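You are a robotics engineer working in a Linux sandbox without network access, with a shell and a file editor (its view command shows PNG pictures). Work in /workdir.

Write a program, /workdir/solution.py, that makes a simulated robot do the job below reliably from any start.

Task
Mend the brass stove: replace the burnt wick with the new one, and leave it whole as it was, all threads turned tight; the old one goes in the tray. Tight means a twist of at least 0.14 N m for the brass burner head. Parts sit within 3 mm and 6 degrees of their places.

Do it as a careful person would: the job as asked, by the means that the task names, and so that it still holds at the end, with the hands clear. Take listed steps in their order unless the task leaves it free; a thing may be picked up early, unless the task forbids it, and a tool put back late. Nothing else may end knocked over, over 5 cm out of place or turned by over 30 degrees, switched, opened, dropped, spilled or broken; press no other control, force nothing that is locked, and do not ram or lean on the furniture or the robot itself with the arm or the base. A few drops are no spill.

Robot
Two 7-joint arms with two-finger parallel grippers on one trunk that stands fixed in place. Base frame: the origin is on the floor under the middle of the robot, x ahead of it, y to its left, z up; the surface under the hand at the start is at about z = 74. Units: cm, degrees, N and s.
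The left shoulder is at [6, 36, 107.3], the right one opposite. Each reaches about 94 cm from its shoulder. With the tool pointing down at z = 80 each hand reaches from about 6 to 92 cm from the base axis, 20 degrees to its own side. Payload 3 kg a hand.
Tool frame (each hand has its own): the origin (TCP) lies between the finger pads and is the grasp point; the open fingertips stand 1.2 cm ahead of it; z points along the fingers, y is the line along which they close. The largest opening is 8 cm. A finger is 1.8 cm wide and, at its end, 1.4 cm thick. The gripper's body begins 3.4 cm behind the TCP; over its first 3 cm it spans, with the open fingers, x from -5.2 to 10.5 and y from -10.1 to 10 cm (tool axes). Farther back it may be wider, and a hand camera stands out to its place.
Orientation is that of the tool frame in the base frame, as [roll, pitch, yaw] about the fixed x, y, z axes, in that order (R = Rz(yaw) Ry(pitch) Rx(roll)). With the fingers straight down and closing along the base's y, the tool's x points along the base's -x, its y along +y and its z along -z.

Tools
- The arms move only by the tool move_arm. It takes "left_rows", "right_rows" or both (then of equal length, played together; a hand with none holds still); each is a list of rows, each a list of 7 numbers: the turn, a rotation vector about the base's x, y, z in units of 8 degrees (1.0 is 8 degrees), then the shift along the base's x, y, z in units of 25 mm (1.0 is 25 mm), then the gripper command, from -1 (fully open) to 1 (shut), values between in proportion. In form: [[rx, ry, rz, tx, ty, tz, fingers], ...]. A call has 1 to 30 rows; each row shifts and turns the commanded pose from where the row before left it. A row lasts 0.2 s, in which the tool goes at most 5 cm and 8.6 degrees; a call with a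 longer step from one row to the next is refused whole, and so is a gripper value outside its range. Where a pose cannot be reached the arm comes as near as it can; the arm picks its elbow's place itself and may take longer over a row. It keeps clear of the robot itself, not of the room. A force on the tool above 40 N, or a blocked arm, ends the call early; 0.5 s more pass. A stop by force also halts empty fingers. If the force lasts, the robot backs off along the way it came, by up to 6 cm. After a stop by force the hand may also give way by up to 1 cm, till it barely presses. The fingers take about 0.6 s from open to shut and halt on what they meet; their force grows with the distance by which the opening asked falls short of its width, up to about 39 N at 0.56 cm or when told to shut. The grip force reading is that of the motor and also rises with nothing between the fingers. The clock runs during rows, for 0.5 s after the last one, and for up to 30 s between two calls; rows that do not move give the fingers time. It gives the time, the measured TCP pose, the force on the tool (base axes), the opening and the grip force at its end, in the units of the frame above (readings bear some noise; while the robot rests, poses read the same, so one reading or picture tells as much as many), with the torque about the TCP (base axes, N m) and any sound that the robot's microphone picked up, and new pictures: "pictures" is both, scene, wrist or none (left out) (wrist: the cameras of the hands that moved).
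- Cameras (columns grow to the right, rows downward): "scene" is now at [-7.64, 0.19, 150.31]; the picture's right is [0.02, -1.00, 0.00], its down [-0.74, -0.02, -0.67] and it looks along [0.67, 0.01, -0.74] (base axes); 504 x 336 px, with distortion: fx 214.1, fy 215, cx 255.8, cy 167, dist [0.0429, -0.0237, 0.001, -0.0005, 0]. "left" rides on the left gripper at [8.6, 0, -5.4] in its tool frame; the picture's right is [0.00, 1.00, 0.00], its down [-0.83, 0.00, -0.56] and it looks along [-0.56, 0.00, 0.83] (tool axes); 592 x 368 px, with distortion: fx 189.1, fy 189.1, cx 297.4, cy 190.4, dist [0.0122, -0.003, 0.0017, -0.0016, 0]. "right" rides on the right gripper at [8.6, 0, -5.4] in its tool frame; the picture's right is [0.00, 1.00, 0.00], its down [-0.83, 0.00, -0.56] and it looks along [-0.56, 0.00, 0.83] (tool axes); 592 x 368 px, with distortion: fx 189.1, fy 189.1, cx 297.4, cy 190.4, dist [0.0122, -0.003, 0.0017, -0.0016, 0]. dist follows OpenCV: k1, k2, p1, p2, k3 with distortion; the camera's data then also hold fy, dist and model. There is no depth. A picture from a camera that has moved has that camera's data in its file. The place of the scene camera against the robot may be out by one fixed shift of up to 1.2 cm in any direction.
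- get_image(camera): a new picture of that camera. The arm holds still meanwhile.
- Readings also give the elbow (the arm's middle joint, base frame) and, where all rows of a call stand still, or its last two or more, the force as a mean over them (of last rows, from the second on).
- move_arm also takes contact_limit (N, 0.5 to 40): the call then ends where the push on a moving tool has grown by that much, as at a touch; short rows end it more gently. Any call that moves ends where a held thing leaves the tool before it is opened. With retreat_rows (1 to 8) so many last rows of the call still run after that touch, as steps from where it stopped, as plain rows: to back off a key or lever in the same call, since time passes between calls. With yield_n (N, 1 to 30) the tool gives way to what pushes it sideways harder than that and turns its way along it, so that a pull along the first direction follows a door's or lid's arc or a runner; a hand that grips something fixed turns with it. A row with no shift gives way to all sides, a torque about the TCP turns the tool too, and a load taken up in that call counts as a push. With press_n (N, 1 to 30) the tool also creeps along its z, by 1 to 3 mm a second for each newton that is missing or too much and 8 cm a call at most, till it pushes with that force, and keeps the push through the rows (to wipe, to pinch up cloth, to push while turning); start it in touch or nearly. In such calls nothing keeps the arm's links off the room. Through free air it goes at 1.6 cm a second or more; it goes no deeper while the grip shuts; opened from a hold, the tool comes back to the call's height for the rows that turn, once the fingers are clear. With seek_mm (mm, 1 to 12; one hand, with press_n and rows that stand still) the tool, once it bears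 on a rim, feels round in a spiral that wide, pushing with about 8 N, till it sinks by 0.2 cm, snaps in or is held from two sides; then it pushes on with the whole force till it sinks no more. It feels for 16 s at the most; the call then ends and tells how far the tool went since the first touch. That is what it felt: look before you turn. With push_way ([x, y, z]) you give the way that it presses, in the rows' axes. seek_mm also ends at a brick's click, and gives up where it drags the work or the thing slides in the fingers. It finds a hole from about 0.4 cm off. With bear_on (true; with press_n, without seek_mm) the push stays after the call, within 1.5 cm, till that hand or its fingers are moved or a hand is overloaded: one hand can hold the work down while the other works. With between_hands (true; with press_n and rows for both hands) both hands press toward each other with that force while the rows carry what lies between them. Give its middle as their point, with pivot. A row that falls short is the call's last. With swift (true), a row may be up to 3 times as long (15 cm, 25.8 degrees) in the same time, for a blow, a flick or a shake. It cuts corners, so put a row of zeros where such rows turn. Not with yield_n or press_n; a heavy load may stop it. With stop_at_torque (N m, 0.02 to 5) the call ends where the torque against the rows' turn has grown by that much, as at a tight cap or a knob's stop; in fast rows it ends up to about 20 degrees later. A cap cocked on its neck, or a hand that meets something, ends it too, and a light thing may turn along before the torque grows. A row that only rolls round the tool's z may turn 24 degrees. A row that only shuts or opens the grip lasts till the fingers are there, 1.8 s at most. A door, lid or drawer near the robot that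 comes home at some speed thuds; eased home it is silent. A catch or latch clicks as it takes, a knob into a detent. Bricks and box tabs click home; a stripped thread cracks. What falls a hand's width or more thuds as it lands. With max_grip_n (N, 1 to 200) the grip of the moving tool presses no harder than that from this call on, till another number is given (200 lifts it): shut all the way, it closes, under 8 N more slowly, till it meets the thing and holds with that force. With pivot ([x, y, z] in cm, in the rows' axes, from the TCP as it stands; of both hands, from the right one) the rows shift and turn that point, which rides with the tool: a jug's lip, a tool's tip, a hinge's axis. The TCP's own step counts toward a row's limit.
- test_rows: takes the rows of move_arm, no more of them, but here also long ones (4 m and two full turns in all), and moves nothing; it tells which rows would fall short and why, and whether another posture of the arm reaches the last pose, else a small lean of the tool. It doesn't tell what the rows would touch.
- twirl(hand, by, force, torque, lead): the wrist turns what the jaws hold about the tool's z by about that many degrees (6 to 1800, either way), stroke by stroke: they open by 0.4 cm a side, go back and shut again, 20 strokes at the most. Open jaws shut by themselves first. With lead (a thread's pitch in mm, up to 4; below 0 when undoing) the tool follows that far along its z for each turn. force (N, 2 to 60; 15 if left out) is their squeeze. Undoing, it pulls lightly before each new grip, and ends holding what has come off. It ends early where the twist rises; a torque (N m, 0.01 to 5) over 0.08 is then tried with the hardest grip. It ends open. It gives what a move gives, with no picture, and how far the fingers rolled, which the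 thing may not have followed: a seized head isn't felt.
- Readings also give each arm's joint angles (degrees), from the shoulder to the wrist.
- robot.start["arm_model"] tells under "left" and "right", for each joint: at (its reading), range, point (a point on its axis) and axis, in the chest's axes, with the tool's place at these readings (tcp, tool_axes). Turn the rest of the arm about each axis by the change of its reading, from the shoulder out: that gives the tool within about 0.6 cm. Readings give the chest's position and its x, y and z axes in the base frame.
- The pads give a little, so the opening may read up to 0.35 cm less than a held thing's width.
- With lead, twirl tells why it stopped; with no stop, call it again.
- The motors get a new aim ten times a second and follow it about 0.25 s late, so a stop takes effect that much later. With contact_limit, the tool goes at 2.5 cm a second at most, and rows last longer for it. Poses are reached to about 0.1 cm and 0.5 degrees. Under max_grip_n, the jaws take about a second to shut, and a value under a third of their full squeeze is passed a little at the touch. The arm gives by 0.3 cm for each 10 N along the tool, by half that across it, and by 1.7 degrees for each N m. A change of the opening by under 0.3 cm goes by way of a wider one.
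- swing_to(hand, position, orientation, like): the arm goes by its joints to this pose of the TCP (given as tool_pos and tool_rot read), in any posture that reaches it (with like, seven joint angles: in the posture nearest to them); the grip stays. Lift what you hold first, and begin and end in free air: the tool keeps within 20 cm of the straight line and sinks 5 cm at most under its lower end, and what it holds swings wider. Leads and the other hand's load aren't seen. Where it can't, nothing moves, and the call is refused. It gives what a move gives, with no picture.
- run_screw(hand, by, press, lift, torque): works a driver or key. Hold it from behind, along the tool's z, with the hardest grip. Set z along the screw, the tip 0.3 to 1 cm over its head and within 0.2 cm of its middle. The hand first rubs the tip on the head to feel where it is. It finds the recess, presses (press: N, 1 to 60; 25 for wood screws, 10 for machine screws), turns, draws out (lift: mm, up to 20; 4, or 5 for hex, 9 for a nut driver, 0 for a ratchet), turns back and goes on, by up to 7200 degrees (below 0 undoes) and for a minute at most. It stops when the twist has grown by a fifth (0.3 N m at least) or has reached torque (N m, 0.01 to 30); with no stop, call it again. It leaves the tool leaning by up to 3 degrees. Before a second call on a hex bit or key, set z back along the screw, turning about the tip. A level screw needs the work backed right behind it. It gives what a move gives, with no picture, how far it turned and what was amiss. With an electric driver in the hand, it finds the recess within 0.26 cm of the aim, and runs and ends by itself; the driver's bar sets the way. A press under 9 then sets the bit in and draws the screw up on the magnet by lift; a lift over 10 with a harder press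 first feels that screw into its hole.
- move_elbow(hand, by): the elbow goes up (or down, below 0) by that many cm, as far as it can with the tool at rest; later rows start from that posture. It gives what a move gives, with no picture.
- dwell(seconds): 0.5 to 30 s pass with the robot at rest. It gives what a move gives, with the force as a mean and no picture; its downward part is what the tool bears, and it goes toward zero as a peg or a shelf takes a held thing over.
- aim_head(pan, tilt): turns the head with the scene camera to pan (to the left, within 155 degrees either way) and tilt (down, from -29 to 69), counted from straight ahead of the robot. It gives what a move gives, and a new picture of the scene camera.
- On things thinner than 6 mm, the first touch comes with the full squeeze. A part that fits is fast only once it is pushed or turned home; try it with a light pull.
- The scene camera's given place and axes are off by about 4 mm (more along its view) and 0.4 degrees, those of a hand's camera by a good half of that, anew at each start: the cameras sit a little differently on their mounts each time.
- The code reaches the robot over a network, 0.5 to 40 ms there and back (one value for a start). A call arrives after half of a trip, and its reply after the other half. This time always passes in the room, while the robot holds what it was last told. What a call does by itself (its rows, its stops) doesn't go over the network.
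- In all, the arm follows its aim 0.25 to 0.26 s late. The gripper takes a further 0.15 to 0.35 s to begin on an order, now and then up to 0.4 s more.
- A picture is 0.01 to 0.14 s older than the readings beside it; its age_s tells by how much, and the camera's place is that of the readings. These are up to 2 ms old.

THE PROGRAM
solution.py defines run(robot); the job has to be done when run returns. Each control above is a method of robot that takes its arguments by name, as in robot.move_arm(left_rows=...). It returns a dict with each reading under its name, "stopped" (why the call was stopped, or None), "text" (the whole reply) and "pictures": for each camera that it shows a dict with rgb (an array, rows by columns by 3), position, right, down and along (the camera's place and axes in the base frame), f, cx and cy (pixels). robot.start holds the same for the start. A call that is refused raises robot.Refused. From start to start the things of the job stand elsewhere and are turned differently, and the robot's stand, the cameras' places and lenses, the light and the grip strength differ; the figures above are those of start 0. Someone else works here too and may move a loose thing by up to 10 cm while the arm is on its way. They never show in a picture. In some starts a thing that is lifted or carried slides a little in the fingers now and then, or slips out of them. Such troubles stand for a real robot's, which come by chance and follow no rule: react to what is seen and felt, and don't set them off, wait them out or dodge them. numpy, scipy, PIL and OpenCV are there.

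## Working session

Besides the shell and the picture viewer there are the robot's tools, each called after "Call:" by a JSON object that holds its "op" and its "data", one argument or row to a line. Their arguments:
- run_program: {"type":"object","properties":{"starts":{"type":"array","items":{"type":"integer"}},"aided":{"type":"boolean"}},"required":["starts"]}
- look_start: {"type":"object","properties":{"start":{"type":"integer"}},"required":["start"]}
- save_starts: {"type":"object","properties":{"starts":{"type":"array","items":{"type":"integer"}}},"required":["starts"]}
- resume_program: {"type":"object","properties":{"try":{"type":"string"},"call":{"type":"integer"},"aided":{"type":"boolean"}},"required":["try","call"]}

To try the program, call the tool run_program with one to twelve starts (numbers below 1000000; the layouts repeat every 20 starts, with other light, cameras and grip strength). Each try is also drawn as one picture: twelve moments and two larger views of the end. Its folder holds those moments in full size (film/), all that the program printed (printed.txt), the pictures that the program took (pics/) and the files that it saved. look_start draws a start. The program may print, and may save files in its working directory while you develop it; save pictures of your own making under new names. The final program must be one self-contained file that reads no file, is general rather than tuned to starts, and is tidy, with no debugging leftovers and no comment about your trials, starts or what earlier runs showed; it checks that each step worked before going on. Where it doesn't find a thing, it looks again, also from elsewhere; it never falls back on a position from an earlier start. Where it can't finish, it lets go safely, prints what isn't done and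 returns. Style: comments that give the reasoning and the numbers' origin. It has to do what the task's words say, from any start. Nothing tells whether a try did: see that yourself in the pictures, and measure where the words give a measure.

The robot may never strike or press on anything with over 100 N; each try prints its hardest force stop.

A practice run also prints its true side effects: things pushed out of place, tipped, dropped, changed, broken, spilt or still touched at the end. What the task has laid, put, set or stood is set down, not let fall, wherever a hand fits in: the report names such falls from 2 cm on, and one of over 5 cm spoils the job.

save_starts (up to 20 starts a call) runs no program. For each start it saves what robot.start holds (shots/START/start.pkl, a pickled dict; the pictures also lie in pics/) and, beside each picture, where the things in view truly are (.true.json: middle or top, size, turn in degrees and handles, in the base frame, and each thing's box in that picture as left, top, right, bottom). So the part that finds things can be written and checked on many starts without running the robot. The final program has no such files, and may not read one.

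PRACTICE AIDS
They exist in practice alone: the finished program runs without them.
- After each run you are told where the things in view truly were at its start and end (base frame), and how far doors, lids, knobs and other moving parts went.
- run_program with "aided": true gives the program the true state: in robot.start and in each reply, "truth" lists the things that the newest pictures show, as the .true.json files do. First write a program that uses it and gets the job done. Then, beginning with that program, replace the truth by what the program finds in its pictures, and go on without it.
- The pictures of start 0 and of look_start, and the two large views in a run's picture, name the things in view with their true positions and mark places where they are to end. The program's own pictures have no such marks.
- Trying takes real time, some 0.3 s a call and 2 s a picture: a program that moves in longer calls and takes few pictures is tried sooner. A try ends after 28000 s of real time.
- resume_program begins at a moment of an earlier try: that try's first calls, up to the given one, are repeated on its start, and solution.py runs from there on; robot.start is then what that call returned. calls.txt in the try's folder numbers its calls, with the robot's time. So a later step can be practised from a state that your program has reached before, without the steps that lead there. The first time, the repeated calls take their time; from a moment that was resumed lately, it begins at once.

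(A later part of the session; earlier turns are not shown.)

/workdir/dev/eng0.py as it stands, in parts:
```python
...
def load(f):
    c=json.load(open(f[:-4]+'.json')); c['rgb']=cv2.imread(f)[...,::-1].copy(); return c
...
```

```bash
cd /workdir && ls -la . dev runs && cat dev/lib2.py && cat dev/eng0.py dev/geo.py v.py mk.sh
```

```text
.:
total 52
drwxr-xr-x  8 agent agent 4096 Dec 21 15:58 .
drwxr-xr-x 22 root  root  4096 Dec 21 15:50 ..
drwxr-xr-x  2 agent agent 4096 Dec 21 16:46 dev
-rwxr-xr-x  1 agent agent   52 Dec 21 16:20 mk.sh
drwxr-xr-x  2 agent agent 4096 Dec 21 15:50 pics
drwxr-xr-x 26 agent agent 4096 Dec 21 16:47 runs
drwxr-xr-x 22 agent agent 4096 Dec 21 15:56 shots
-rw-r--r--  1 agent agent 8115 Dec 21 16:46 solution.py
drwxr-xr-x  3 agent agent 4096 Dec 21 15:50 start0
-rw-r--r--  1 agent agent  512 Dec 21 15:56 tab.py
-rwxr-xr-x  1 agent agent  860 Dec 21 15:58 v.py
drwxr-xr-x  2 agent agent 4096 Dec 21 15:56 view

dev:
total 64
drwxr-xr-x 2 agent agent 4096 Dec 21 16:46 .
drwxr-xr-x 8 agent agent 4096 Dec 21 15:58 ..
-rw-r--r-- 1 agent agent 5105 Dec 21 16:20 a1.py
-rw-r--r-- 1 agent agent 3565 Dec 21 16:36 a2.py
-rw-r--r-- 1 agent agent 4229 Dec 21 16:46 a3.py
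-rw-r--r-- 1 agent agent  927 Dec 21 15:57 e1.py
-rw-r--r-- 1 agent agent 1892 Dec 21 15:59 e2.py
-rw-r--r-- 1 agent agent 1319 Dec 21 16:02 e3.py
-rw-r--r-- 1 agent agent  624 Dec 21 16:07 e4.py
-rw-r--r-- 1 agent agent  650 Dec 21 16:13 e5.py
-rw-r--r-- 1 agent agent 2152 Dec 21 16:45 eng0.py
-rw-r--r-- 1 agent agent  818 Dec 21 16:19 geo.py
-rw-r--r-- 1 agent agent 2860 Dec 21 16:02 lib.py
-rw-r--r-- 1 agent agent 3886 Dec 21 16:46 lib2.py

runs:
total 104
drwxr-xr-x 26 agent agent 4096 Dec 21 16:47 .
drwxr-xr-x  8 agent agent 4096 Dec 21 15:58 ..
drwxr-xr-x  4 agent agent 4096 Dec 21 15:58 002_start0
drwxr-xr-x  4 agent agent 4096 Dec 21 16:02 003_start0
drwxr-xr-x  4 agent agent 4096 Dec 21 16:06 004_start0
drwxr-xr-x  4 agent agent 4096 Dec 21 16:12 005_start0
drwxr-xr-x  4 agent agent 4096 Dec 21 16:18 006_start0
drwxr-xr-x  4 agent agent 4096 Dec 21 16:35 007_start0
drwxr-xr-x  4 agent agent 4096 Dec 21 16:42 008_start1
drwxr-xr-x  4 agent agent 4096 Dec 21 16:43 008_start2
drwxr-xr-x  4 agent agent 4096 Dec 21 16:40 008_start3
drwxr-xr-x  4 agent agent 4096 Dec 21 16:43 008_start4
drwxr-xr-x  4 agent agent 4096 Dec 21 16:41 008_start5
drwxr-xr-x  4 agent agent 4096 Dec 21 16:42 008_start6
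drwxr-xr-x  4 agent agent 4096 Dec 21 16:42 008_start7
drwxr-xr-x  4 agent agent 4096 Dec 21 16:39 008_start8
drwxr-xr-x  4 agent agent 4096 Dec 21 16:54 009_start10
drwxr-xr-x  4 agent agent 4096 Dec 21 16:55 009_start11
drwxr-xr-x  4 agent agent 4096 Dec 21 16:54 009_start12
drwxr-xr-x  4 agent agent 4096 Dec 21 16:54 009_start13
drwxr-xr-x  4 agent agent 4096 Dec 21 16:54 009_start14
drwxr-xr-x  4 agent agent 4096 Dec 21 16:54 009_start15
drwxr-xr-x  4 agent agent 4096 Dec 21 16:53 009_start16
drwxr-xr-x  4 agent agent 4096 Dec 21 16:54 009_start17
drwxr-xr-x  4 agent agent 4096 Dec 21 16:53 009_start18
drwxr-xr-x  4 agent agent 4096 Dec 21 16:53 009_start9
import numpy as np, cv2, pickle
from scipy.spatial.transform import Rotation as Rot
np.set_printoptions(precision=2, suppress=True, linewidth=200)
DOWN=Rot.from_euler('y',180,degrees=True)
def attitude(yaw,tilt=(0,0)):
    return Rot.from_euler('z',yaw,degrees=True)*Rot.from_rotvec([tilt[0],tilt[1],0],degrees=True)*DOWN
LOG=[]
def dump(): pickle.dump(LOG,open('log.pkl','wb'))
class Hand:
    def __init__(s,robot,side,g=-1.):
        s.robot=robot; s.side=side; s.last=robot.start; s.g=g; s.yaw=0.; s.sync(); s.seen={}
    def read(s,k): return s.last[s.side+'_'+k]
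    pos=property(lambda s:np.array(s.read('tool_pos'),float))
    rot=property(lambda s:Rot.from_euler('xyz',s.read('tool_rot'),degrees=True))
    force=property(lambda s:np.array(s.read('wrist_force')))
    torque=property(lambda s:np.array(s.read('torque')))
    opening=property(lambda s:s.read('opening'))
    def sync(s):
        s.aim=s.pos
        q=(s.rot*DOWN.inv()).as_quat(); y=np.degrees(2*np.arctan2(q[2],q[3]))
        s.yaw+= (y-s.yaw+180)%360-180
        s.tilt=(Rot.from_euler('z',-s.yaw,degrees=True)*s.rot*DOWN.inv()).as_rotvec(degrees=True)[:2]
    def show(s,tag=''):
        l=s.last
        extra=[x[:140] for x in l['text'].split('\n') if not x.startswith(('left_','right_','right joints','left joints','stopped','time','chest','head pan'))]
        print('%-9s t%.0f'%(tag,l['time']),s.pos,s.read('tool_rot'),'F',s.force,'T',s.torque,'op',s.opening,s.read('finger_force'),(l['stopped'] or '')[:110],extra or '')
    def send(s,rows,**kw):
        s.last=s.robot.move_arm(**{s.side+'_rows':[[float(v) for v in r] for r in rows]},**kw)
        if s.last['stopped'] and 'as much as was asked' not in s.last['stopped']: s.show('!!STOP')
        if 'out of reach' in s.last['text']: s.show('!!REACH')
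        return s.last
    def go(s,pos=None,yaw=None,tilt=None,gap=None,step=3.,turn=8.,still=0,**kw):
        if gap is not None: s.g=float(np.clip(1-gap/4,-1,1))
        pos=s.aim if pos is None else np.array(pos,float); yaw=s.yaw if yaw is None else yaw; tilt=s.tilt if tilt is None else np.array(tilt,float)
        n=int(max(1,np.ceil(np.linalg.norm(pos-s.aim)/step),np.ceil((abs(yaw-s.yaw)+np.linalg.norm(tilt-s.tilt))/turn)))
        A=[attitude(s.yaw+(yaw-s.yaw)*i/n,s.tilt+(tilt-s.tilt)*i/n) for i in range(n+1)]
        rows=[[*((b*a.inv()).as_rotvec(degrees=True)/8),*((pos-s.aim)/n/2.5),s.g] for a,b in zip(A,A[1:])]+[[0]*6+[s.g]]*still
        y0=s.yaw
        for i in range(0,len(rows),30):
            s.send(rows[i:i+30],**kw)
            if s.last['stopped'] or 'out of reach' in s.last['text']:
                s.yaw=(y0+yaw)/2
                t=s.tilt; s.sync()
                if s.last['stopped'] and 'as much as was asked' in s.last['stopped']:
                    s.aim[:2]=pos[:2]; s.tilt=t
                    if yaw==y0: s.yaw=yaw
                return False
        s.aim,s.yaw,s.tilt=pos,yaw,tilt
        if 'press_n' in kw: s.aim[2]=s.pos[2]-0.03*kw['press_n']
        return True
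    def up(s,z,**kw): return s.go([*s.aim[:2],z],**kw)
    def grip(s,gap,**kw): return s.go(gap=gap,**kw)
    def look(s,*names,tag='',cam=None):
        cam=cam or s.side
        r=s.robot.get_image(camera=cam)
        p=dict(r['pictures'][cam]); p['png']=cv2.imencode('.png',p.pop('rgb'))[1]
        LOG.append(dict(tag=tag,cam=cam,side=s.side,pic=p,truth=r.get('truth'),pos=s.pos,rot=s.rot.as_matrix(),opening=s.opening,time=s.last['time'],keys=list(r.keys()) if not LOG else None))
        for t in r.get('truth',[]):
            s.seen[t['name']]=t
            if any(k in t['name'] for k in names):
                print('      *',t['name'],t.get('centre'),t.get('yaw'),t.get('tilt'),'in hand',s.rot.inv().apply(np.array(t['centre'])-s.pos))
        return r['pictures'][cam]
    def where(s,key):
        return next(t for n,t in s.seen.items() if key in n and 'centre' in t)
import numpy as np, cv2, json
from scipy.spatial.transform import Rotation as Rot
np.set_printoptions(precision=3, suppress=True, linewidth=200)
def rot(v): return cv2.Rodrigues(np.radians(np.asarray(v,float)))[0]
def load(f):
    c=json.load(open(f[:-4]+'.json')); c['rgb']=cv2.imread(f)[...,::-1].copy(); return c
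class View:
    def __init__(s,p,mount=None):
        u,_,v=np.linalg.svd(np.array([p['right'],p['down'],p['along']],float)); s.R0=u@v; s.C0=np.array(p['position'],float)
        s.p=p; s.img=p['rgb'].astype(np.float32); s.mount(np.zeros(6) if mount is None else mount)
    def mount(s,m): s.R=rot(m[3:])@s.R0; s.C=s.C0+m[:3]@s.R0
    def project(s,P):
        q=(P-s.C)@s.R.T; x,y=q[...,0]/q[...,2],q[...,1]/q[...,2]; c=s.p
        k1,k2,p1,p2,k3=c['dist']; r=x*x+y*y; g=1+k1*r+k2*r*r+k3*r**3
        return np.stack([c['f']*(x*g+2*p1*x*y+p2*(r+2*x*x))+c['cx'],c['fy']*(y*g+p1*(r+2*y*y)+2*p2*x*y)+c['cy']],-1)
    def rays(s,uv):
        c=s.p; K=np.array([[c['f'],0,c['cx']],[0,c['fy'],c['cy']],[0,0,1.]])
        xy=cv2.undistortPoints(np.asarray(uv,float).reshape(-1,1,2),K,np.array(c['dist'],float))[:,0]
        d=np.c_[xy,np.ones(len(xy))]@s.R; return d/np.linalg.norm(d,axis=1)[:,None]
    def plane(s,uv,n,p0):
        d=s.rays(uv); return s.C+d*((np.array(p0)-s.C)@n/(d@n))[:,None]
    def sample(s,uv):
        uv=uv.astype(np.float32); return cv2.remap(s.img,uv[...,0],uv[...,1],cv2.INTER_CUBIC,borderMode=cv2.BORDER_REPLICATE)
def rectify(v,o,ex,ey,xr,yr,sc):
    X,Y=np.meshgrid(np.arange(xr[0],xr[1],1/sc),np.arange(yr[1],yr[0],-1/sc))
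    im=v.sample(v.project(np.array(o)+X[...,None]*np.array(ex)+Y[...,None]*np.array(ey)))
    im=(255*(np.clip(im,0,255)/255)**0.7).astype(np.uint8)[...,::-1].copy()
    for x in range(int(np.ceil(xr[0])),int(xr[1])+1):
        for y in range(int(np.ceil(yr[0])),int(yr[1])+1):
            cv2.circle(im,(int(round((x-xr[0])*sc)),int(round((yr[1]-y)*sc))),1,(255,255,0),-1)
        cv2.putText(im,str(x),(int((x-xr[0])*sc)-5,12),0,0.4,(255,0,255),1)
    for y in range(int(np.ceil(yr[0])),int(yr[1])+1): cv2.putText(im,str(y),(0,int((yr[1]-y)*sc)+4),0,0.4,(255,0,255),1)
    return im
import numpy as np, cv2, pickle, json
def K_of(c): return np.array([[c['f'],0,c['cx']],[0,c['fy'],c['cy']],[0,0,1.]])
def project(c,P):
    P=np.asarray(P,float); M=np.array([c['right'],c['down'],c['along']],float)
    q=(P-np.array(c['position']))@M.T
    x,y=q[...,0]/q[...,2],q[...,1]/q[...,2]
    k1,k2,p1,p2,k3=c['dist']; r=x*x+y*y; g=1+k1*r+k2*r*r+k3*r**3
    return np.stack([c['f']*(x*g+2*p1*x*y+p2*(r+2*x*x))+c['cx'],c['fy']*(y*g+p1*(r+2*y*y)+2*p2*x*y)+c['cy']],-1)
def load(f):
    c=json.load(open(f[:-4]+'.json')); c['rgb']=cv2.imread(f)[...,::-1].copy(); return c
def start(s): return pickle.load(open(f'shots/{s}/start.pkl','rb'))
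def true(s):
    th={}
    for c in ['scene','left','right']:
        for t in json.load(open(f'shots/{s}/pics/000_{c}.true.json'))['things']: th[t['name']]=t
    return th
#!/usr/bin/env python3
"v.py out scale cols file[:x0,y0,x1,y1] ... (hand pictures are turned upright)"
import sys,cv2,numpy as np
out,sc,cols=sys.argv[1],float(sys.argv[2]),int(sys.argv[3])
ims=[]
for a in sys.argv[4:]:
    f,_,b=a.partition(':')
    im=cv2.imread(f)
    if b:
        x0,y0,x1,y1=map(int,b.split(',')); im=im[y0:y1,x0:x1]
    if 'scene' not in f and 'film' not in f: im=im[::-1,::-1]
    im=(255*(im/255.)**0.75).astype(np.uint8)
    im=cv2.resize(im,None,fx=sc,fy=sc,interpolation=cv2.INTER_CUBIC)
    cv2.putText(im,f.split('/')[-1][:-4],(3,12),0,0.4,(0,255,255),1)
    ims.append(im)
h=max(i.shape[0] for i in ims);w=max(i.shape[1] for i in ims)
rows=(len(ims)+cols-1)//cols
M=np.zeros((rows*h,cols*w,3),np.uint8)
for k,i in enumerate(ims): M[k//cols*h:k//cols*h+i.shape[0],k%cols*w:k%cols*w+i.shape[1]]=i
cv2.imwrite(f'view/{out}.png',M)
#!/bin/bash
cat dev/lib2.py dev/$1.py > solution.py
```

```bash
cd /workdir && cat dev/a1.py && echo ------------------- && cat dev/a3.py
```

```text
class Fail(Exception): pass
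def rz(a,v): return Rot.from_euler('z',a,degrees=True).apply(v)
def axis(H):
    t=H.where('tank'); a=t['yaw']+90
    return (np.array(t['centre'])+rz(a,[0.83,0,0]))[:2],a
def pick(H,key,z,gap,yaw=0,off=(0,0,0),force=200,lift=97,over=None):
    for k in range(3):
        c=np.array(H.where(key)['centre'])+off
        H.go([*c[:2],over or max(z+7,93)],yaw,(0,0),gap=gap); H.look(key)
        c2=np.array(H.where(key)['centre'])+off
        if np.linalg.norm(c2-c)<0.5: break
        print('!!MOVED',key,c,c2)
    H.go([*c2[:2],z+2.5]); H.up(z,contact_limit=5); H.show('at '+key[:6])
    H.grip(0,max_grip_n=force); H.show('grip'); H.look(key)
    H.up(z+2.5,step=0.6); H.up(lift); H.show('lifted'); H.look(key)
    if H.opening<0.2: raise Fail(key)
def put(H,key,xy,z,gap,yaw=0,off=(0,0,0),above=2.,back=97):
    H.go([*(np.array(xy)+off[:2]),H.aim[2]],yaw); H.look(key)
    if H.opening<0.2: raise Fail(key)
    H.up(z+above); H.look(key,'tank')
    if H.opening<0.2: raise Fail(key)
    c=np.array(H.where(key)['centre'])
    H.go(H.aim+[*(xy-c[:2]),0])
    H.up(z-0.3,step=0.25,contact_limit=3); H.show('put '+key[:5]); print('      dz %.2f'%(H.pos[2]-z))
    if gap:
        H.grip(gap); H.up(H.aim[2]+2,step=1); H.up(back); H.look(key,'tank')
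def job(robot):
    R=Hand(robot,'right'); L=Hand(robot,'left')
    for t in robot.start['truth']: R.seen[t['name']]=t
    L.seen=R.seen
    L.go([45,45,115],0,(0,0))
    R.go([45,-45,115],0,(0,0))
    robot.aim_head(pan=0,tilt=50)
    S=np.array(R.where('burner')['centre'][:2])
    R.go([*(S+[0,-20]),108]); R.look('new wick')
    for yaw in (0,90,170,90,0):
        R.go([*S,97],yaw,turn=20 if yaw else 8)
        if yaw!=90 or R.last['time']<1e9: R.look()
    P=dict(rest=S+[0,-48],outer=S+[8,-30],inner=S+[1,-31],head=S+[-6,-31])
    W=np.array(R.where('new wick')['centre'][:2])
    if W[1]-S[1]<-22: P.update(outer=S+[6,-17],inner=S+[0,-17],head=S+[-5.9,-14.1]); zs=75.2
    else: zs=74.
    pick(R,'rest',91.2,1.8,off=(2.15,0,0),lift=105)
    put(R,'rest',P['rest'],87.6,2,off=np.array([2.15,0,0]))
    pick(R,'outer',88.5,5.2,force=20); put(R,'outer',P['outer'],zs+2.1,5.2)
    pick(R,'inner',88.4,3.6,force=20); put(R,'inner',P['inner'],zs+2.0,3.6)
    # unscrew
    S=np.array(R.where('burner')['centre'][:2])
    R.go([*S,94],0,gap=5.6); R.look('burner','tank'); S=np.array(R.where('burner')['centre'][:2])
    R.go([*S,89],-30); R.up(86.5,contact_limit=5); R.grip(0,max_grip_n=200); R.show('head')
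    R.go(still=3,press_n=18); R.go(yaw=10,turn=4,press_n=18); R.show('broke')
    for k in range(9):
        R.go(yaw=150,turn=22,press_n=8); R.show('undo'); z=R.aim[2]
        if k==8: break
        R.grip(5.6); R.go([*S,86.5],-30,turn=8 if k==0 else 8); R.grip(0)
        if k%2: R.look('burner','tank')
    R.look('burner','tank')
    R.go([*S,R.aim[2]+1.5],step=0.25,contact_limit=3); R.show('pull'); R.look('burner','tank')
    R.up(95); R.go(yaw=0); R.look('burner','tank')
    zh=R.pos[2]-R.where('burner')['foot_top_z'][0]
    put(R,'burner',P['head'],zs+zh,5.6,yaw=90 if zs>75 else 0)
    # old wick
    S=np.array(R.where('burnt')['centre'][:2]); T=np.array(R.where('tray')['centre'][:2])
    R.go([*S,92],0); R.look('burnt','tank')
    H=R
    if np.linalg.norm(T-[6,-36])>np.linalg.norm(S-[6,36]):
        H=L; R.go([50,-45,110])
    H.go([*S,98],0)
    pick(H,'burnt',83.8,5.2,force=15,over=91,lift=92)
    put(H,'burnt',T,74.4+1.8,4.8)
    if H is L: L.go([45,45,115])
    R.go([*S,98],0); R.go([*S,91]); R.look('tank','new wick'); R.up(97)
    w=R.where('new wick'); 
    yaw=90
    if w['tilt']>5:
        yaw=0 if w['centre'][0]<S[0]-11.8 and w['centre'][1]>S[1]-18 else 90
        pick(R,'new wick',76.6,6,yaw=yaw,force=15,lift=85)
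        put(R,'new wick',S+[-12,-26],76.6,6,yaw=90,back=90); w=R.where('new wick'); yaw=90
    pick(R,'new wick',w['foot_top_z'][0]+1.8,6,yaw=yaw,force=15,lift=93)
    S,a=axis(R)
    put(R,'new wick',S,83.8,5.2,above=3.6)
    # head
    zs_=R.where('burner')['foot_top_z'][0]
    pick(R,'burner',zs_+2.1,5.6,yaw=90 if zs>75 else 0,lift=95)
    S=np.array(R.where('new wick')['centre'][:2])
    put(R,'burner',S,86.7,0,yaw=150,above=1.5)
    for k in range(12):
        ok=R.go(yaw=-30,turn=12,press_n=12,stop_at_torque=0.1); R.show('do up'); R.look('burner','tank')
        if not ok: break
        R.grip(5.6); R.go([*S,86.6],150); R.grip(0)
    for k in range(12):
        R.go(yaw=R.yaw-2,press_n=20,still=1); R.show('tight')
        if R.torque[2]>0.24: break
    R.look('burner','tank')
    R.grip(5.6); R.up(95); R.go(yaw=0); R.look('burner','tank')
    S=np.array(R.where('burner')['centre'][:2])
    pick(R,'inner',zs+2.0,3.6,force=20); put(R,'inner',S,88.4,3.6)
    pick(R,'outer',zs+2.1,5.2,force=20); put(R,'outer',S,88.5,5.2,above=2.6)
    S=np.array(R.where('burner')['centre'][:2]); a=axis(R)[1]
    pick(R,'rest',87.6,1.8,off=(2.15,0,0),lift=105)
    put(R,'rest',S+[0.05,0],91.2,2,yaw=a,off=np.array([2.15,0,0]),above=3)
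    R.look('rest','cap','wick','burner')
    R.up(105)
def run(robot):
    try: job(robot)
    except Fail as e: print('FAIL',e)
-------------------
class Fail(Exception): pass
def rz(a,v): return Rot.from_euler('z',a,degrees=True).apply(v)
def aimcam(H,target,yaw,lean,dist):
    A=attitude(yaw,(0,-lean))
    p=np.array(target)-A.apply(np.array([8.6,0,-5.4])+dist*np.array([-0.5619,0,0.8272]))
    H.go(p,yaw,(0,-lean))
def pick(H,key,z,gap,yaw=0,off=(0,0,0),force=200,over=None):
    for k in range(3):
        c=np.array(H.where(key)['centre'])+off
        H.go([*c[:2],over or z+4.5],yaw,(0,0),gap=gap); H.look(tag='over '+key)
        if np.linalg.norm(np.array(H.where(key)['centre'])+off-c)<0.5: break
        print('!!MOVED',key); H.up(100)
    H.up(z,contact_limit=5); H.grip(0,max_grip_n=force); H.look(tag='grip '+key)
    return H.opening>0.2
def drop(H,S,gap,rng,zc,key):
    a=np.radians(rng.uniform(-130,-50)); u=np.array([np.cos(a),np.sin(a)]); r=rng.uniform(2.5,6.5)
    H.up(zc,step=1); H.look(tag='held '+key)
    rows=[]; n=12
    for i in range(n):
        rows.append([0,0,0,*(u*1.0/2.5),0,1 if i+3.5<r else 1-gap/4])
    if r<3.5: H.grip(gap,still=0) if False else None
    H.send(rows); H.show('drop %.1f'%r); H.sync(); H.grip(8); H.robot.dwell(seconds=1.5); H.up(100); H.look(key,tag='after drop '+key)
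def job(robot):
    R=Hand(robot,'right'); L=Hand(robot,'left')
    rng=np.random.default_rng(int(abs(R.pos.sum()*100)))
    for t in robot.start['truth']: R.seen[t['name']]=t
    L.seen=R.seen
    L.go([45,45,115],0,(0,0))
    R.go([45,-45,115],0,(0,0))
    robot.aim_head(pan=0,tilt=50); R.look(cam='scene',tag='scene')
    S=np.array(R.where('burner')['centre'][:2])
    R.go([*S,108]); R.look(tag='first')
    for yaw,lean in ((0,0),(80,0),(160,0),(160,-30),(80,-30),(0,-30)):
        aimcam(R,[*S,88],yaw,lean,19); R.look(tag='cal')
    aimcam(R,[*S,88],0,25,22); R.look(tag='cal')
    R.go([*S,100],0,(0,0))
    pick(R,'rest',90.9,1.8,off=(2.15,0,0))
    R.up(90.9+4.6,step=1); R.look(tag='held rest')
    R.go([S[0]+2.15-3.6,S[1]-13.5,R.aim[2]],step=2); R.look(tag='held rest')
    R.up(90.9+1); R.go([S[0]+2,S[1]-42,R.aim[2]]); R.look(tag='held rest'); R.up(88.3); R.up(87,step=0.25,contact_limit=3); R.show('rest down'); R.grip(2); R.up(95); R.look('rest',tag='parked rest')
    R.up(97)
    R.go([*S,97])
    if pick(R,'outer',88.4,5.2): drop(R,S,5.5,rng,91.2,'outer')
    if pick(R,'inner',88.35,3.6): drop(R,S,4,rng,90.4,'inner')
    pick(R,'burner',86.5,5.6,yaw=0); S=R.aim[:2].copy()
    R.go(still=3,press_n=18); R.go(yaw=40,turn=4,press_n=18)
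    for k in range(7):
        R.go(yaw=150,turn=22,press_n=6); R.show('undo')
        if k==6: break
        R.grip(5.6); R.sync(); R.go([*S,86.6],tilt=(0,0)); R.go(yaw=-40,turn=23); R.grip(0)
    R.go(still=1); R.go(R.aim+[0,0,0.2]); R.sync(); R.show('free'); R.up(88,step=0.3); R.look('burner','tank',tag='held burner'); R.go(yaw=0,turn=23)
    drop(R,S,6.5,rng,88.3,'burner')
    R.go([*S,92]); R.look(tag='stem')
    R.go(yaw=90,turn=23); R.look(tag='stem');  R.go(yaw=0,turn=23)
    if pick(R,'burnt',83.8,5.2,force=15): drop(R,S,5.5,rng,87.4,'burnt')
    R.go([*S,92]); R.look(tag='bare')
    R.go(yaw=90,turn=23); R.look(tag='bare'); R.go(yaw=0,turn=23)
    aimcam(R,[*S,82],0,25,18); R.look(tag='bare')
    for d,yaw in (([0,-15],0),([0,-15],90),([0,-15],160)):
        R.up(100); aimcam(R,[*(S+d),75],yaw,-20,32); R.look(tag='survey')
    R.look('cap','burn','wick',tag='scene2',cam='scene')
    for key in ('outer','inner','burner','burnt','new wick'):
        c=np.array(R.where(key)['centre'])
        if c[2]<73 or np.linalg.norm(c[:2]-S)>30: continue
        for yaw in (140,60,-20):
            R.go([*c[:2],max(c[2]+8,90 if np.linalg.norm(c[:2]-S)<17 or c[1]<S[1]-24 else 0)],yaw,(0,0),turn=8); R.look(tag='near '+key)
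        R.up(96)
    R.go(yaw=0)
    if pick(R,'rest',87.3,1.8,off=(2.15,0,0),over=93):
        R.up(95.5,step=1); R.go([S[0]+2.15-3.6,S[1]-13.5,95.5]); R.look(tag='held rest')
        f=rng.uniform(0,1.1); R.go(R.aim+min(f,1)*np.array([3.6,13.5,0]),step=2); R.grip(3); R.show('dropped rest %.2f'%f); robot.dwell(seconds=2); R.sync(); R.up(108); R.grip(8)
        for d,yaw in (([0,-10],0),([0,-10],90),([0,-10],160)):
            aimcam(R,[*(S+d),80],yaw,-20,32); R.look('rest',tag='survey rest')
def run(robot):
    try: job(robot)
    finally: dump()
```

```bash
cd /workdir && for s in 9 10 11 12 13 14 15 16 17 18; do ls -la runs/009_start$s/log.pkl; done; python3 - <<'E'
import pickle,numpy as np
L=pickle.load(open('runs/009_start9/log.pkl','rb'))
print(L[0]['keys'])
for i,l in enumerate(L): print(i,l['tag'],l['cam'],np.round(l['pos'],1),l['opening'],[ (t['name'][:6]) for t in (l['truth'] or [])])
print(L[3]['truth'])
print({k:v for k,v in L[3]['pic'].items() if k!='png'})
E
```

```text
-rw-r--r-- 1 agent agent 15695518 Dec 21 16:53 runs/009_start9/log.pkl
-rw-r--r-- 1 agent agent 15403541 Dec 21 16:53 runs/009_start10/log.pkl
-rw-r--r-- 1 agent agent 16030899 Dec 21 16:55 runs/009_start11/log.pkl
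-rw-r--r-- 1 agent agent 15832741 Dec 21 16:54 runs/009_start12/log.pkl
-rw-r--r-- 1 agent agent 16716418 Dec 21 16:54 runs/009_start13/log.pkl
-rw-r--r-- 1 agent agent 16156762 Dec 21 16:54 runs/009_start14/log.pkl
-rw-r--r-- 1 agent agent 17153478 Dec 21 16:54 runs/009_start15/log.pkl
-rw-r--r-- 1 agent agent 14441916 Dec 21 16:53 runs/009_start16/log.pkl
-rw-r--r-- 1 agent agent 14952197 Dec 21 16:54 runs/009_start17/log.pkl
-rw-r--r-- 1 agent agent 14414069 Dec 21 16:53 runs/009_start18/log.pkl
['stopped', 'text', 'taken', 'truth', 'pictures']
0 scene scene [ 44.9 -45.3 115. ] 8.01 ['new wi', 'drille', 'three ', 'brass ', 'burnt ', 'scrap ']
1 first right [ 65.5  -2.  108. ] 8.01 ['new wi', 'drille', 'three ', 'brass ', 'burnt ', 'scrap ', 'brass ', 'brass ', 'tray', 'red le']
2 cal right [63.4 -2.1 98.4] 8.01 ['new wi', 'drille', 'three ', 'brass ', 'burnt ', 'scrap ', 'brass ', 'brass ', 'tray', 'red le', 'red pl']
3 cal right [65.1 -4.  98.4] 8.01 ['new wi', 'drille', 'three ', 'brass ', 'burnt ', 'scrap ', 'brass ', 'brass ', 'tray', 'red le', 'red pl']
4 cal right [67.5 -2.8 98.4] 8.01 ['new wi', 'drille', 'three ', 'brass ', 'burnt ', 'scrap ', 'brass ', 'brass ', 'tray', 'red le', 'red pl']
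5 cal right [62.5 -0.9 97.9] 8.01 ['new wi', 'drille', 'three ', 'brass ', 'burnt ', 'scrap ', 'brass ', 'brass ', 'tray', 'red le', 'red pl']
6 cal right [66.1  1.3 97.9] 8.01 ['new wi', 'drille', 'three ', 'brass ', 'burnt ', 'scrap ', 'brass ', 'brass ', 'tray', 'red le', 'red pl', 'red pl', 'grey l']
7 cal right [66.3  0.9 97.9] 8.01 ['new wi', 'drille', 'three ', 'brass ', 'burnt ', 'scrap ', 'brass ', 'brass ', 'tray', 'red le', 'red pl', 'red pl', 'grey l']
8 cal right [56.8 -2.2 98. ] 8.01 ['new wi', 'drille', 'three ', 'brass ', 'burnt ', 'scrap ', 'brass ', 'brass ', 'tray', 'red le']
9 over rest right [67.8 -2.1 95.2] 1.8 ['new wi', 'drille', 'three ', 'brass ', 'burnt ', 'scrap ', 'brass ', 'brass ', 'tray', 'red le', 'red pl', 'red pl']
10 grip rest right [67.8 -2.  90.8] 0.48 ['new wi', 'drille', 'three ', 'brass ', 'burnt ', 'scrap ', 'brass ', 'brass ', 'tray', 'red le', 'red pl', 'red pl', 'grey l']
11 held rest right [67.7 -2.1 95.4] 0.48 ['new wi', 'drille', 'three ', 'brass ', 'burnt ', 'scrap ', 'brass ', 'brass ', 'tray', 'red le', 'red pl', 'red pl']
12 held rest right [ 64.1 -15.5  95.4] 0.48 ['new wi', 'drille', 'three ', 'brass ', 'burnt ', 'scrap ', 'brass ', 'brass ', 'brass ', 'tray']
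13 held rest right [ 67.4 -44.1  91.8] 0.48 ['new wi', 'drille', 'three ', 'brass ', 'burnt ', 'scrap ', 'brass ', 'brass ', 'brass ']
14 parked rest right [ 67.5 -44.1  95. ] 1.99 ['new wi', 'drille', 'three ', 'brass ', 'burnt ', 'scrap ', 'brass ']
15 over outer right [65.5 -2.1 92.8] 5.18 ['new wi', 'drille', 'three ', 'brass ', 'burnt ', 'scrap ', 'brass ', 'brass ', 'tray', 'red le', 'red pl', 'red pl']
16 grip outer right [65.5 -2.2 88.3] 3.66 ['new wi', 'drille', 'three ', 'brass ', 'burnt ', 'scrap ', 'brass ', 'brass ', 'tray', 'red le', 'red pl', 'red pl', 'grey l']
17 held outer right [65.5 -2.  91.1] 3.66 ['new wi', 'small ', 'drille', 'three ', 'brass ', 'burnt ', 'scrap ', 'brass ', 'brass ', 'tray', 'red le', 'red pl', 'red pl', 'grey l']
18 after drop outer right [ 70.7 -12.9 100. ] 7.97 ['new wi', 'small ', 'drille', 'three ', 'brass ', 'burnt ', 'scrap ', 'brass ', 'brass ', 'brass ', 'red le', 'tray']
19 over inner right [65.4 -2.2 92.8] 3.65 ['new wi', 'small ', 'drille', 'three ', 'brass ', 'burnt ', 'scrap ', 'brass ', 'brass ', 'tray', 'red le', 'red pl', 'red pl']
20 grip inner right [65.4 -2.2 88.2] 2.16 ['new wi', 'small ', 'drille', 'three ', 'brass ', 'burnt ', 'scrap ', 'brass ', 'brass ', 'tray', 'red le', 'red pl', 'red pl', 'grey l']
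21 held inner right [65.4 -2.1 90.3] 2.16 ['new wi', 'small ', 'drille', 'three ', 'brass ', 'burnt ', 'scrap ', 'brass ', 'brass ', 'tray', 'red le', 'red pl', 'red pl', 'grey l']
22 after drop inner right [ 61.4 -13.4  99.9] 7.96 ['new wi', 'small ', 'drille', 'three ', 'brass ', 'burnt ', 'scrap ', 'brass ', 'brass ', 'tray']
23 over burner right [65.6 -2.  91.1] 5.59 ['new wi', 'small ', 'drille', 'three ', 'brass ', 'burnt ', 'scrap ', 'brass ', 'brass ', 'tray', 'red le', 'red pl', 'red pl', 'grey l']
24 grip burner right [65.5 -2.  86.6] 4.37 ['new wi', 'drille', 'three ', 'brass ', 'burnt ', 'scrap ', 'brass ', 'brass ', 'tray', 'red le', 'red pl', 'red pl', 'grey l']
25 held burner right [65.6 -2.2 87.8] 4.34 ['new wi', 'small ', 'drille', 'three ', 'brass ', 'burnt ', 'scrap ', 'brass ', 'brass ', 'tray', 'red le', 'red pl', 'red pl', 'grey l']
26 held burner right [65.6 -2.2 88.1] 4.34 ['new wi', 'drille', 'three ', 'brass ', 'burnt ', 'scrap ', 'brass ', 'brass ', 'tray', 'red le', 'red pl', 'red pl', 'grey l']
27 after drop burner right [ 71.2 -12.7  99.8] 8.02 ['new wi', 'drille', 'three ', 'brass ', 'burnt ', 'scrap ', 'brass ', 'brass ', 'brass ', 'red le', 'tray']
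28 stem right [65.4 -2.  91.9] 8.02 ['new wi', 'small ', 'drille', 'three ', 'brass ', 'burnt ', 'scrap ', 'brass ', 'brass ', 'tray', 'red le', 'red pl', 'red pl', 'grey l']
29 stem right [65.3 -2.  91.9] 8.02 ['new wi', 'small ', 'drille', 'three ', 'brass ', 'burnt ', 'scrap ', 'brass ', 'brass ', 'tray', 'red le', 'red pl', 'red pl', 'grey l']
30 over burnt right [65.3 -2.  88.3] 5.22 ['new wi', 'drille', 'three ', 'brass ', 'burnt ', 'scrap ', 'brass ', 'brass ', 'tray', 'red le', 'red pl', 'red pl', 'grey l']
31 grip burnt right [65.4 -2.  83.8] 3.69 ['new wi', 'drille', 'three ', 'brass ', 'burnt ', 'scrap ', 'brass ', 'brass ', 'tray', 'red le', 'red pl', 'red pl', 'grey l']
32 held burnt right [65.3 -1.9 87.3] 3.69 ['new wi', 'drille', 'three ', 'brass ', 'burnt ', 'scrap ', 'brass ', 'brass ', 'tray', 'red le', 'red pl', 'red pl', 'grey l']
33 after drop burnt right [ 60.4 -13.   99.9] 8.01 ['new wi', 'small ', 'drille', 'three ', 'brass ', 'burnt ', 'scrap ', 'brass ', 'brass ', 'tray']
34 bare right [65.5 -2.  91.8] 8.01 ['new wi', 'small ', 'drille', 'three ', 'brass ', 'burnt ', 'scrap ', 'brass ', 'brass ', 'tray', 'red le', 'red pl', 'red pl', 'grey l']
35 bare right [65.5 -2.1 91.9] 8.01 ['new wi', 'small ', 'drille', 'three ', 'brass ', 'burnt ', 'scrap ', 'brass ', 'brass ', 'tray', 'red le', 'red pl', 'red pl', 'grey l']
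36 bare right [60.1 -2.1 89.8] 8.01 ['new wi', 'drille', 'three ', 'brass ', 'burnt ', 'scrap ', 'brass ', 'brass ', 'tray', 'red le', 'red pl']
37 survey right [ 63.9 -17.1  98. ] 8.01 ['new wi', 'small ', 'drille', 'three ', 'brass ', 'burnt ', 'scrap ', 'brass ', 'brass ', 'brass ']
38 survey right [ 65.4 -18.6  97.8] 8.01 ['new wi', 'small ', 'drille', 'three ', 'brass ', 'burnt ', 'scrap ', 'brass ', 'brass ', 'brass ']
39 survey right [ 67.  -17.5  97.8] 8.01 ['new wi', 'small ', 'drille', 'three ', 'brass ', 'burnt ', 'scrap ', 'brass ', 'brass ', 'brass ']
40 scene2 scene [ 67.  -17.5  97.8] 8.01 ['new wi', 'small ', 'drille', 'three ', 'brass ', 'burnt ', 'scrap ', 'brass ', 'brass ', 'brass ']
41 near inner right [ 51.4 -14.6  83. ] 8.01 ['new wi', 'small ', 'drille', 'three ', 'brass ', 'burnt ', 'scrap ', 'brass ', 'brass ', 'tray']
42 near inner right [ 51.5 -14.5  83. ] 8.01 ['new wi', 'small ', 'drille', 'three ', 'brass ', 'burnt ', 'scrap ', 'brass ', 'brass ', 'tray']
43 near inner right [ 51.5 -14.5  83. ] 8.01 ['new wi', 'small ', 'drille', 'three ', 'brass ', 'burnt ', 'scrap ', 'brass ', 'brass ', 'tray']
44 near burnt right [59.1 -8.5 89.9] 8.01 ['new wi', 'small ', 'drille', 'three ', 'brass ', 'burnt ', 'scrap ', 'brass ', 'brass ', 'tray', 'red le']
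45 near burnt right [59.1 -8.5 89.9] 8.01 ['new wi', 'small ', 'drille', 'three ', 'brass ', 'burnt ', 'scrap ', 'brass ', 'brass ', 'tray', 'red le']
46 near burnt right [59.1 -8.4 89.9] 8.01 ['new wi', 'small ', 'drille', 'three ', 'brass ', 'burnt ', 'scrap ', 'brass ', 'brass ', 'tray', 'red le']
47 near new wick right [ 51.1 -22.7  82.6] 8.01 ['new wi', 'small ', 'drille', 'three ', 'brass ', 'burnt ', 'scrap ', 'brass ', 'brass ']
48 near new wick right [ 51.2 -22.8  82.5] 8.01 ['new wi', 'small ', 'drille', 'three ', 'brass ', 'burnt ', 'scrap ', 'brass ', 'brass ']
49 near new wick right [ 51.1 -22.8  82.5] 8.01 ['new wi', 'small ', 'drille', 'three ', 'brass ', 'burnt ', 'scrap ', 'brass ', 'brass ']
50 over rest right [ 67.4 -44.4  92.9] 1.98 ['new wi', 'small ', 'drille', 'three ', 'brass ', 'burnt ', 'scrap ', 'brass ', 'brass ', 'brass ']
51 grip rest right [ 67.4 -44.2  87.2] 0.46 ['new wi', 'small ', 'drille', 'three ', 'brass ', 'burnt ', 'scrap ', 'brass ', 'brass ', 'brass ']
52 held rest right [ 64.  -15.7  95.4] 0.46 ['new wi', 'small ', 'drille', 'three ', 'brass ', 'burnt ', 'scrap ', 'brass ', 'brass ', 'brass ', 'tray']
53 survey rest right [ 63.8 -12.  103. ] 7.96 ['new wi', 'small ', 'drille', 'three ', 'brass ', 'burnt ', 'scrap ', 'brass ', 'brass ']
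54 survey rest right [ 65.4 -13.5 102.9] 7.96 ['new wi', 'small ', 'drille', 'three ', 'brass ', 'burnt ', 'scrap ', 'brass ', 'brass ']
55 survey rest right [ 66.9 -12.5 103. ] 7.96 ['new wi', 'small ', 'drille', 'three ', 'brass ', 'burnt ', 'scrap ', 'brass ', 'brass ']
[{'name': 'new wick', 'centre': [51.2, -22.6, 74.6], 'size': [3.8, 3.8, 1.2], 'yaw': -21.0, 'tilt': 0, 'foot_top_z': [74.0, 75.2]}, {'name': 'drilled outer cap', 'centre': [65.5, -2.0, 87.9], 'size': [3.7, 3.7, 2.9], 'yaw': -90.0, 'tilt': 0, 'foot_top_z': [86.4, 89.3]}, {'name': 'three legged pot rest', 'centre': [65.6, -2.0, 84.6], 'size': [14.0, 13.9, 14.0], 'yaw': -90.0, 'tilt': 0, 'foot_top_z': [77.6, 91.6]}, {'name': 'brass burner head', 'centre': [65.5, -2.0, 86.2], 'size': [4.4, 4.4, 3.6], 'yaw': -90.0, 'tilt': 0, 'foot_top_z': [84.4, 88.0]}, {'name': 'burnt wick', 'centre': [65.5, -2.0, 82.6], 'size': [3.8, 3.8, 1.2], 'yaw': -90.0, 'tilt': 0, 'foot_top_z': [82.0, 83.2]}, {'name': 'scrap tray', 'top': [63.5, 23.3, 74.4], 'size': [10.4, 8.4], 'yaw': -90.0}, {'name': 'brass stove tank', 'centre': [64.7, -2.0, 80.1], 'size': [12.8, 16.1, 9.9], 'yaw': -90.0, 'tilt': 0, 'foot_top_z': [75.2, 85.1]}, {'name': 'brass stove project board', 'centre': [64.5, -4.0, 75.0], 'size': [34.0, 22.0, 2.0], 'yaw': -90.0, 'tilt': 0, 'foot_top_z': [74.0, 76.0]}, {'name': 'tray', 'centre': [63.5, 23.3, 75.3], 'size': [11.0, 9.0, 2.6], 'yaw': -90.0, 'tilt': 0, 'foot_top_z': [74.0, 76.6]}, {'name': 'red lead', 'centre': [83.4, 21.0, 74.3], 'corners': [[76.0, 23.4, 74.2], [75.8, 19.1, 74.2], [93.1, 18.0, 74.6], [93.1, 24.0, 74.6]], 'top_z': 74.7}, {'name': 'red plug', 'centre': [95.2, 18.0, 74.6], 'size': [1.3, 1.3, 4.6], 'yaw': -90.0, 'tilt': 90, 'foot_top_z': [74.0, 75.3]}]
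{'position': array([ 63.61, -12.46, 103.92]), 'right': array([-0.9856,  0.1695, -0.0022]), 'down': array([0.1392, 0.8169, 0.5598]), 'along': array([ 0.0966,  0.5514, -0.8286]), 'f': 189.1, 'cx': 297.4, 'cy': 190.4, 'fy': 189.1, 'dist': array([ 0.0122, -0.003 ,  0.0017, -0.0016,  0.    ]), 'model': 'radial', 'age_s': 0.041}
```

View /workdir/start0/pics/000_scene.png

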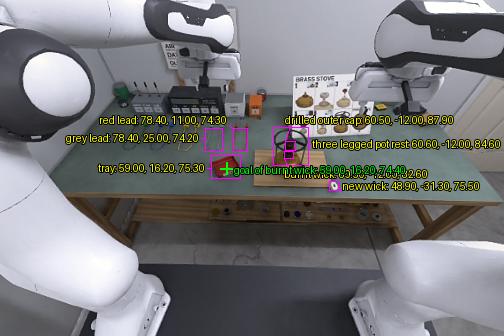

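```bash
cd /workdir && cat > dev/ds.py <<'E'
import pickle, cv2, numpy as np
_c={}
def log(run):
    if run not in _c:
        L=pickle.load(open(f'/workdir/runs/{run}/log.pkl','rb'))
        _c.clear(); _c[run]=L
    return _c[run]
def pic(l):
    p=dict(l['pic']); p['rgb']=cv2.imdecode(p['png'],1); return p
def truth(l,key):
    return next((t for t in l['truth'] if key in t['name'] and 'centre' in t),None)
def sheet(ims,cols,out,labels=None,sc=1,flip=True):
    o=[]
    for i,im in enumerate(ims):
        im=np.ascontiguousarray(im[::-1,::-1,::-1] if flip else im[...,::-1])
        im=np.clip(im,0,255).astype(np.uint8)
        if sc!=1: im=cv2.resize(im,None,fx=sc,fy=sc,interpolation=cv2.INTER_CUBIC if sc>1 else cv2.INTER_AREA)
        if labels: cv2.putText(im,str(labels[i]),(3,12),0,0.4,(0,255,255),1)
        o.append(im)
    h=max(i.shape[0] for i in o);w=max(i.shape[1] for i in o); rows=(len(o)+cols-1)//cols
    M=np.zeros((rows*h,cols*w,3),np.uint8)
    for k,i in enumerate(o): M[k//cols*h:k//cols*h+i.shape[0],k%cols*w:k%cols*w+i.shape[1]]=i
    cv2.imwrite(f'/workdir/view/{out}.png',M)
E
python3 - <<'E'
import sys; sys.path.insert(0,'dev')
from ds import *
L=log('009_start9')
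idx=[1,2,3,5,8,9,10,15,17,19,21,23]
sheet([pic(L[i])['rgb'] for i in idx],3,'a',[f"{i} {L[i]['tag']}" for i in idx])
idx=[25,28,30,32,34,36,37,38,41,44,47,53]
sheet([pic(L[i])['rgb'] for i in idx],3,'b',[f"{i} {L[i]['tag']}" for i in idx])
E
```

```text
(no output)
```

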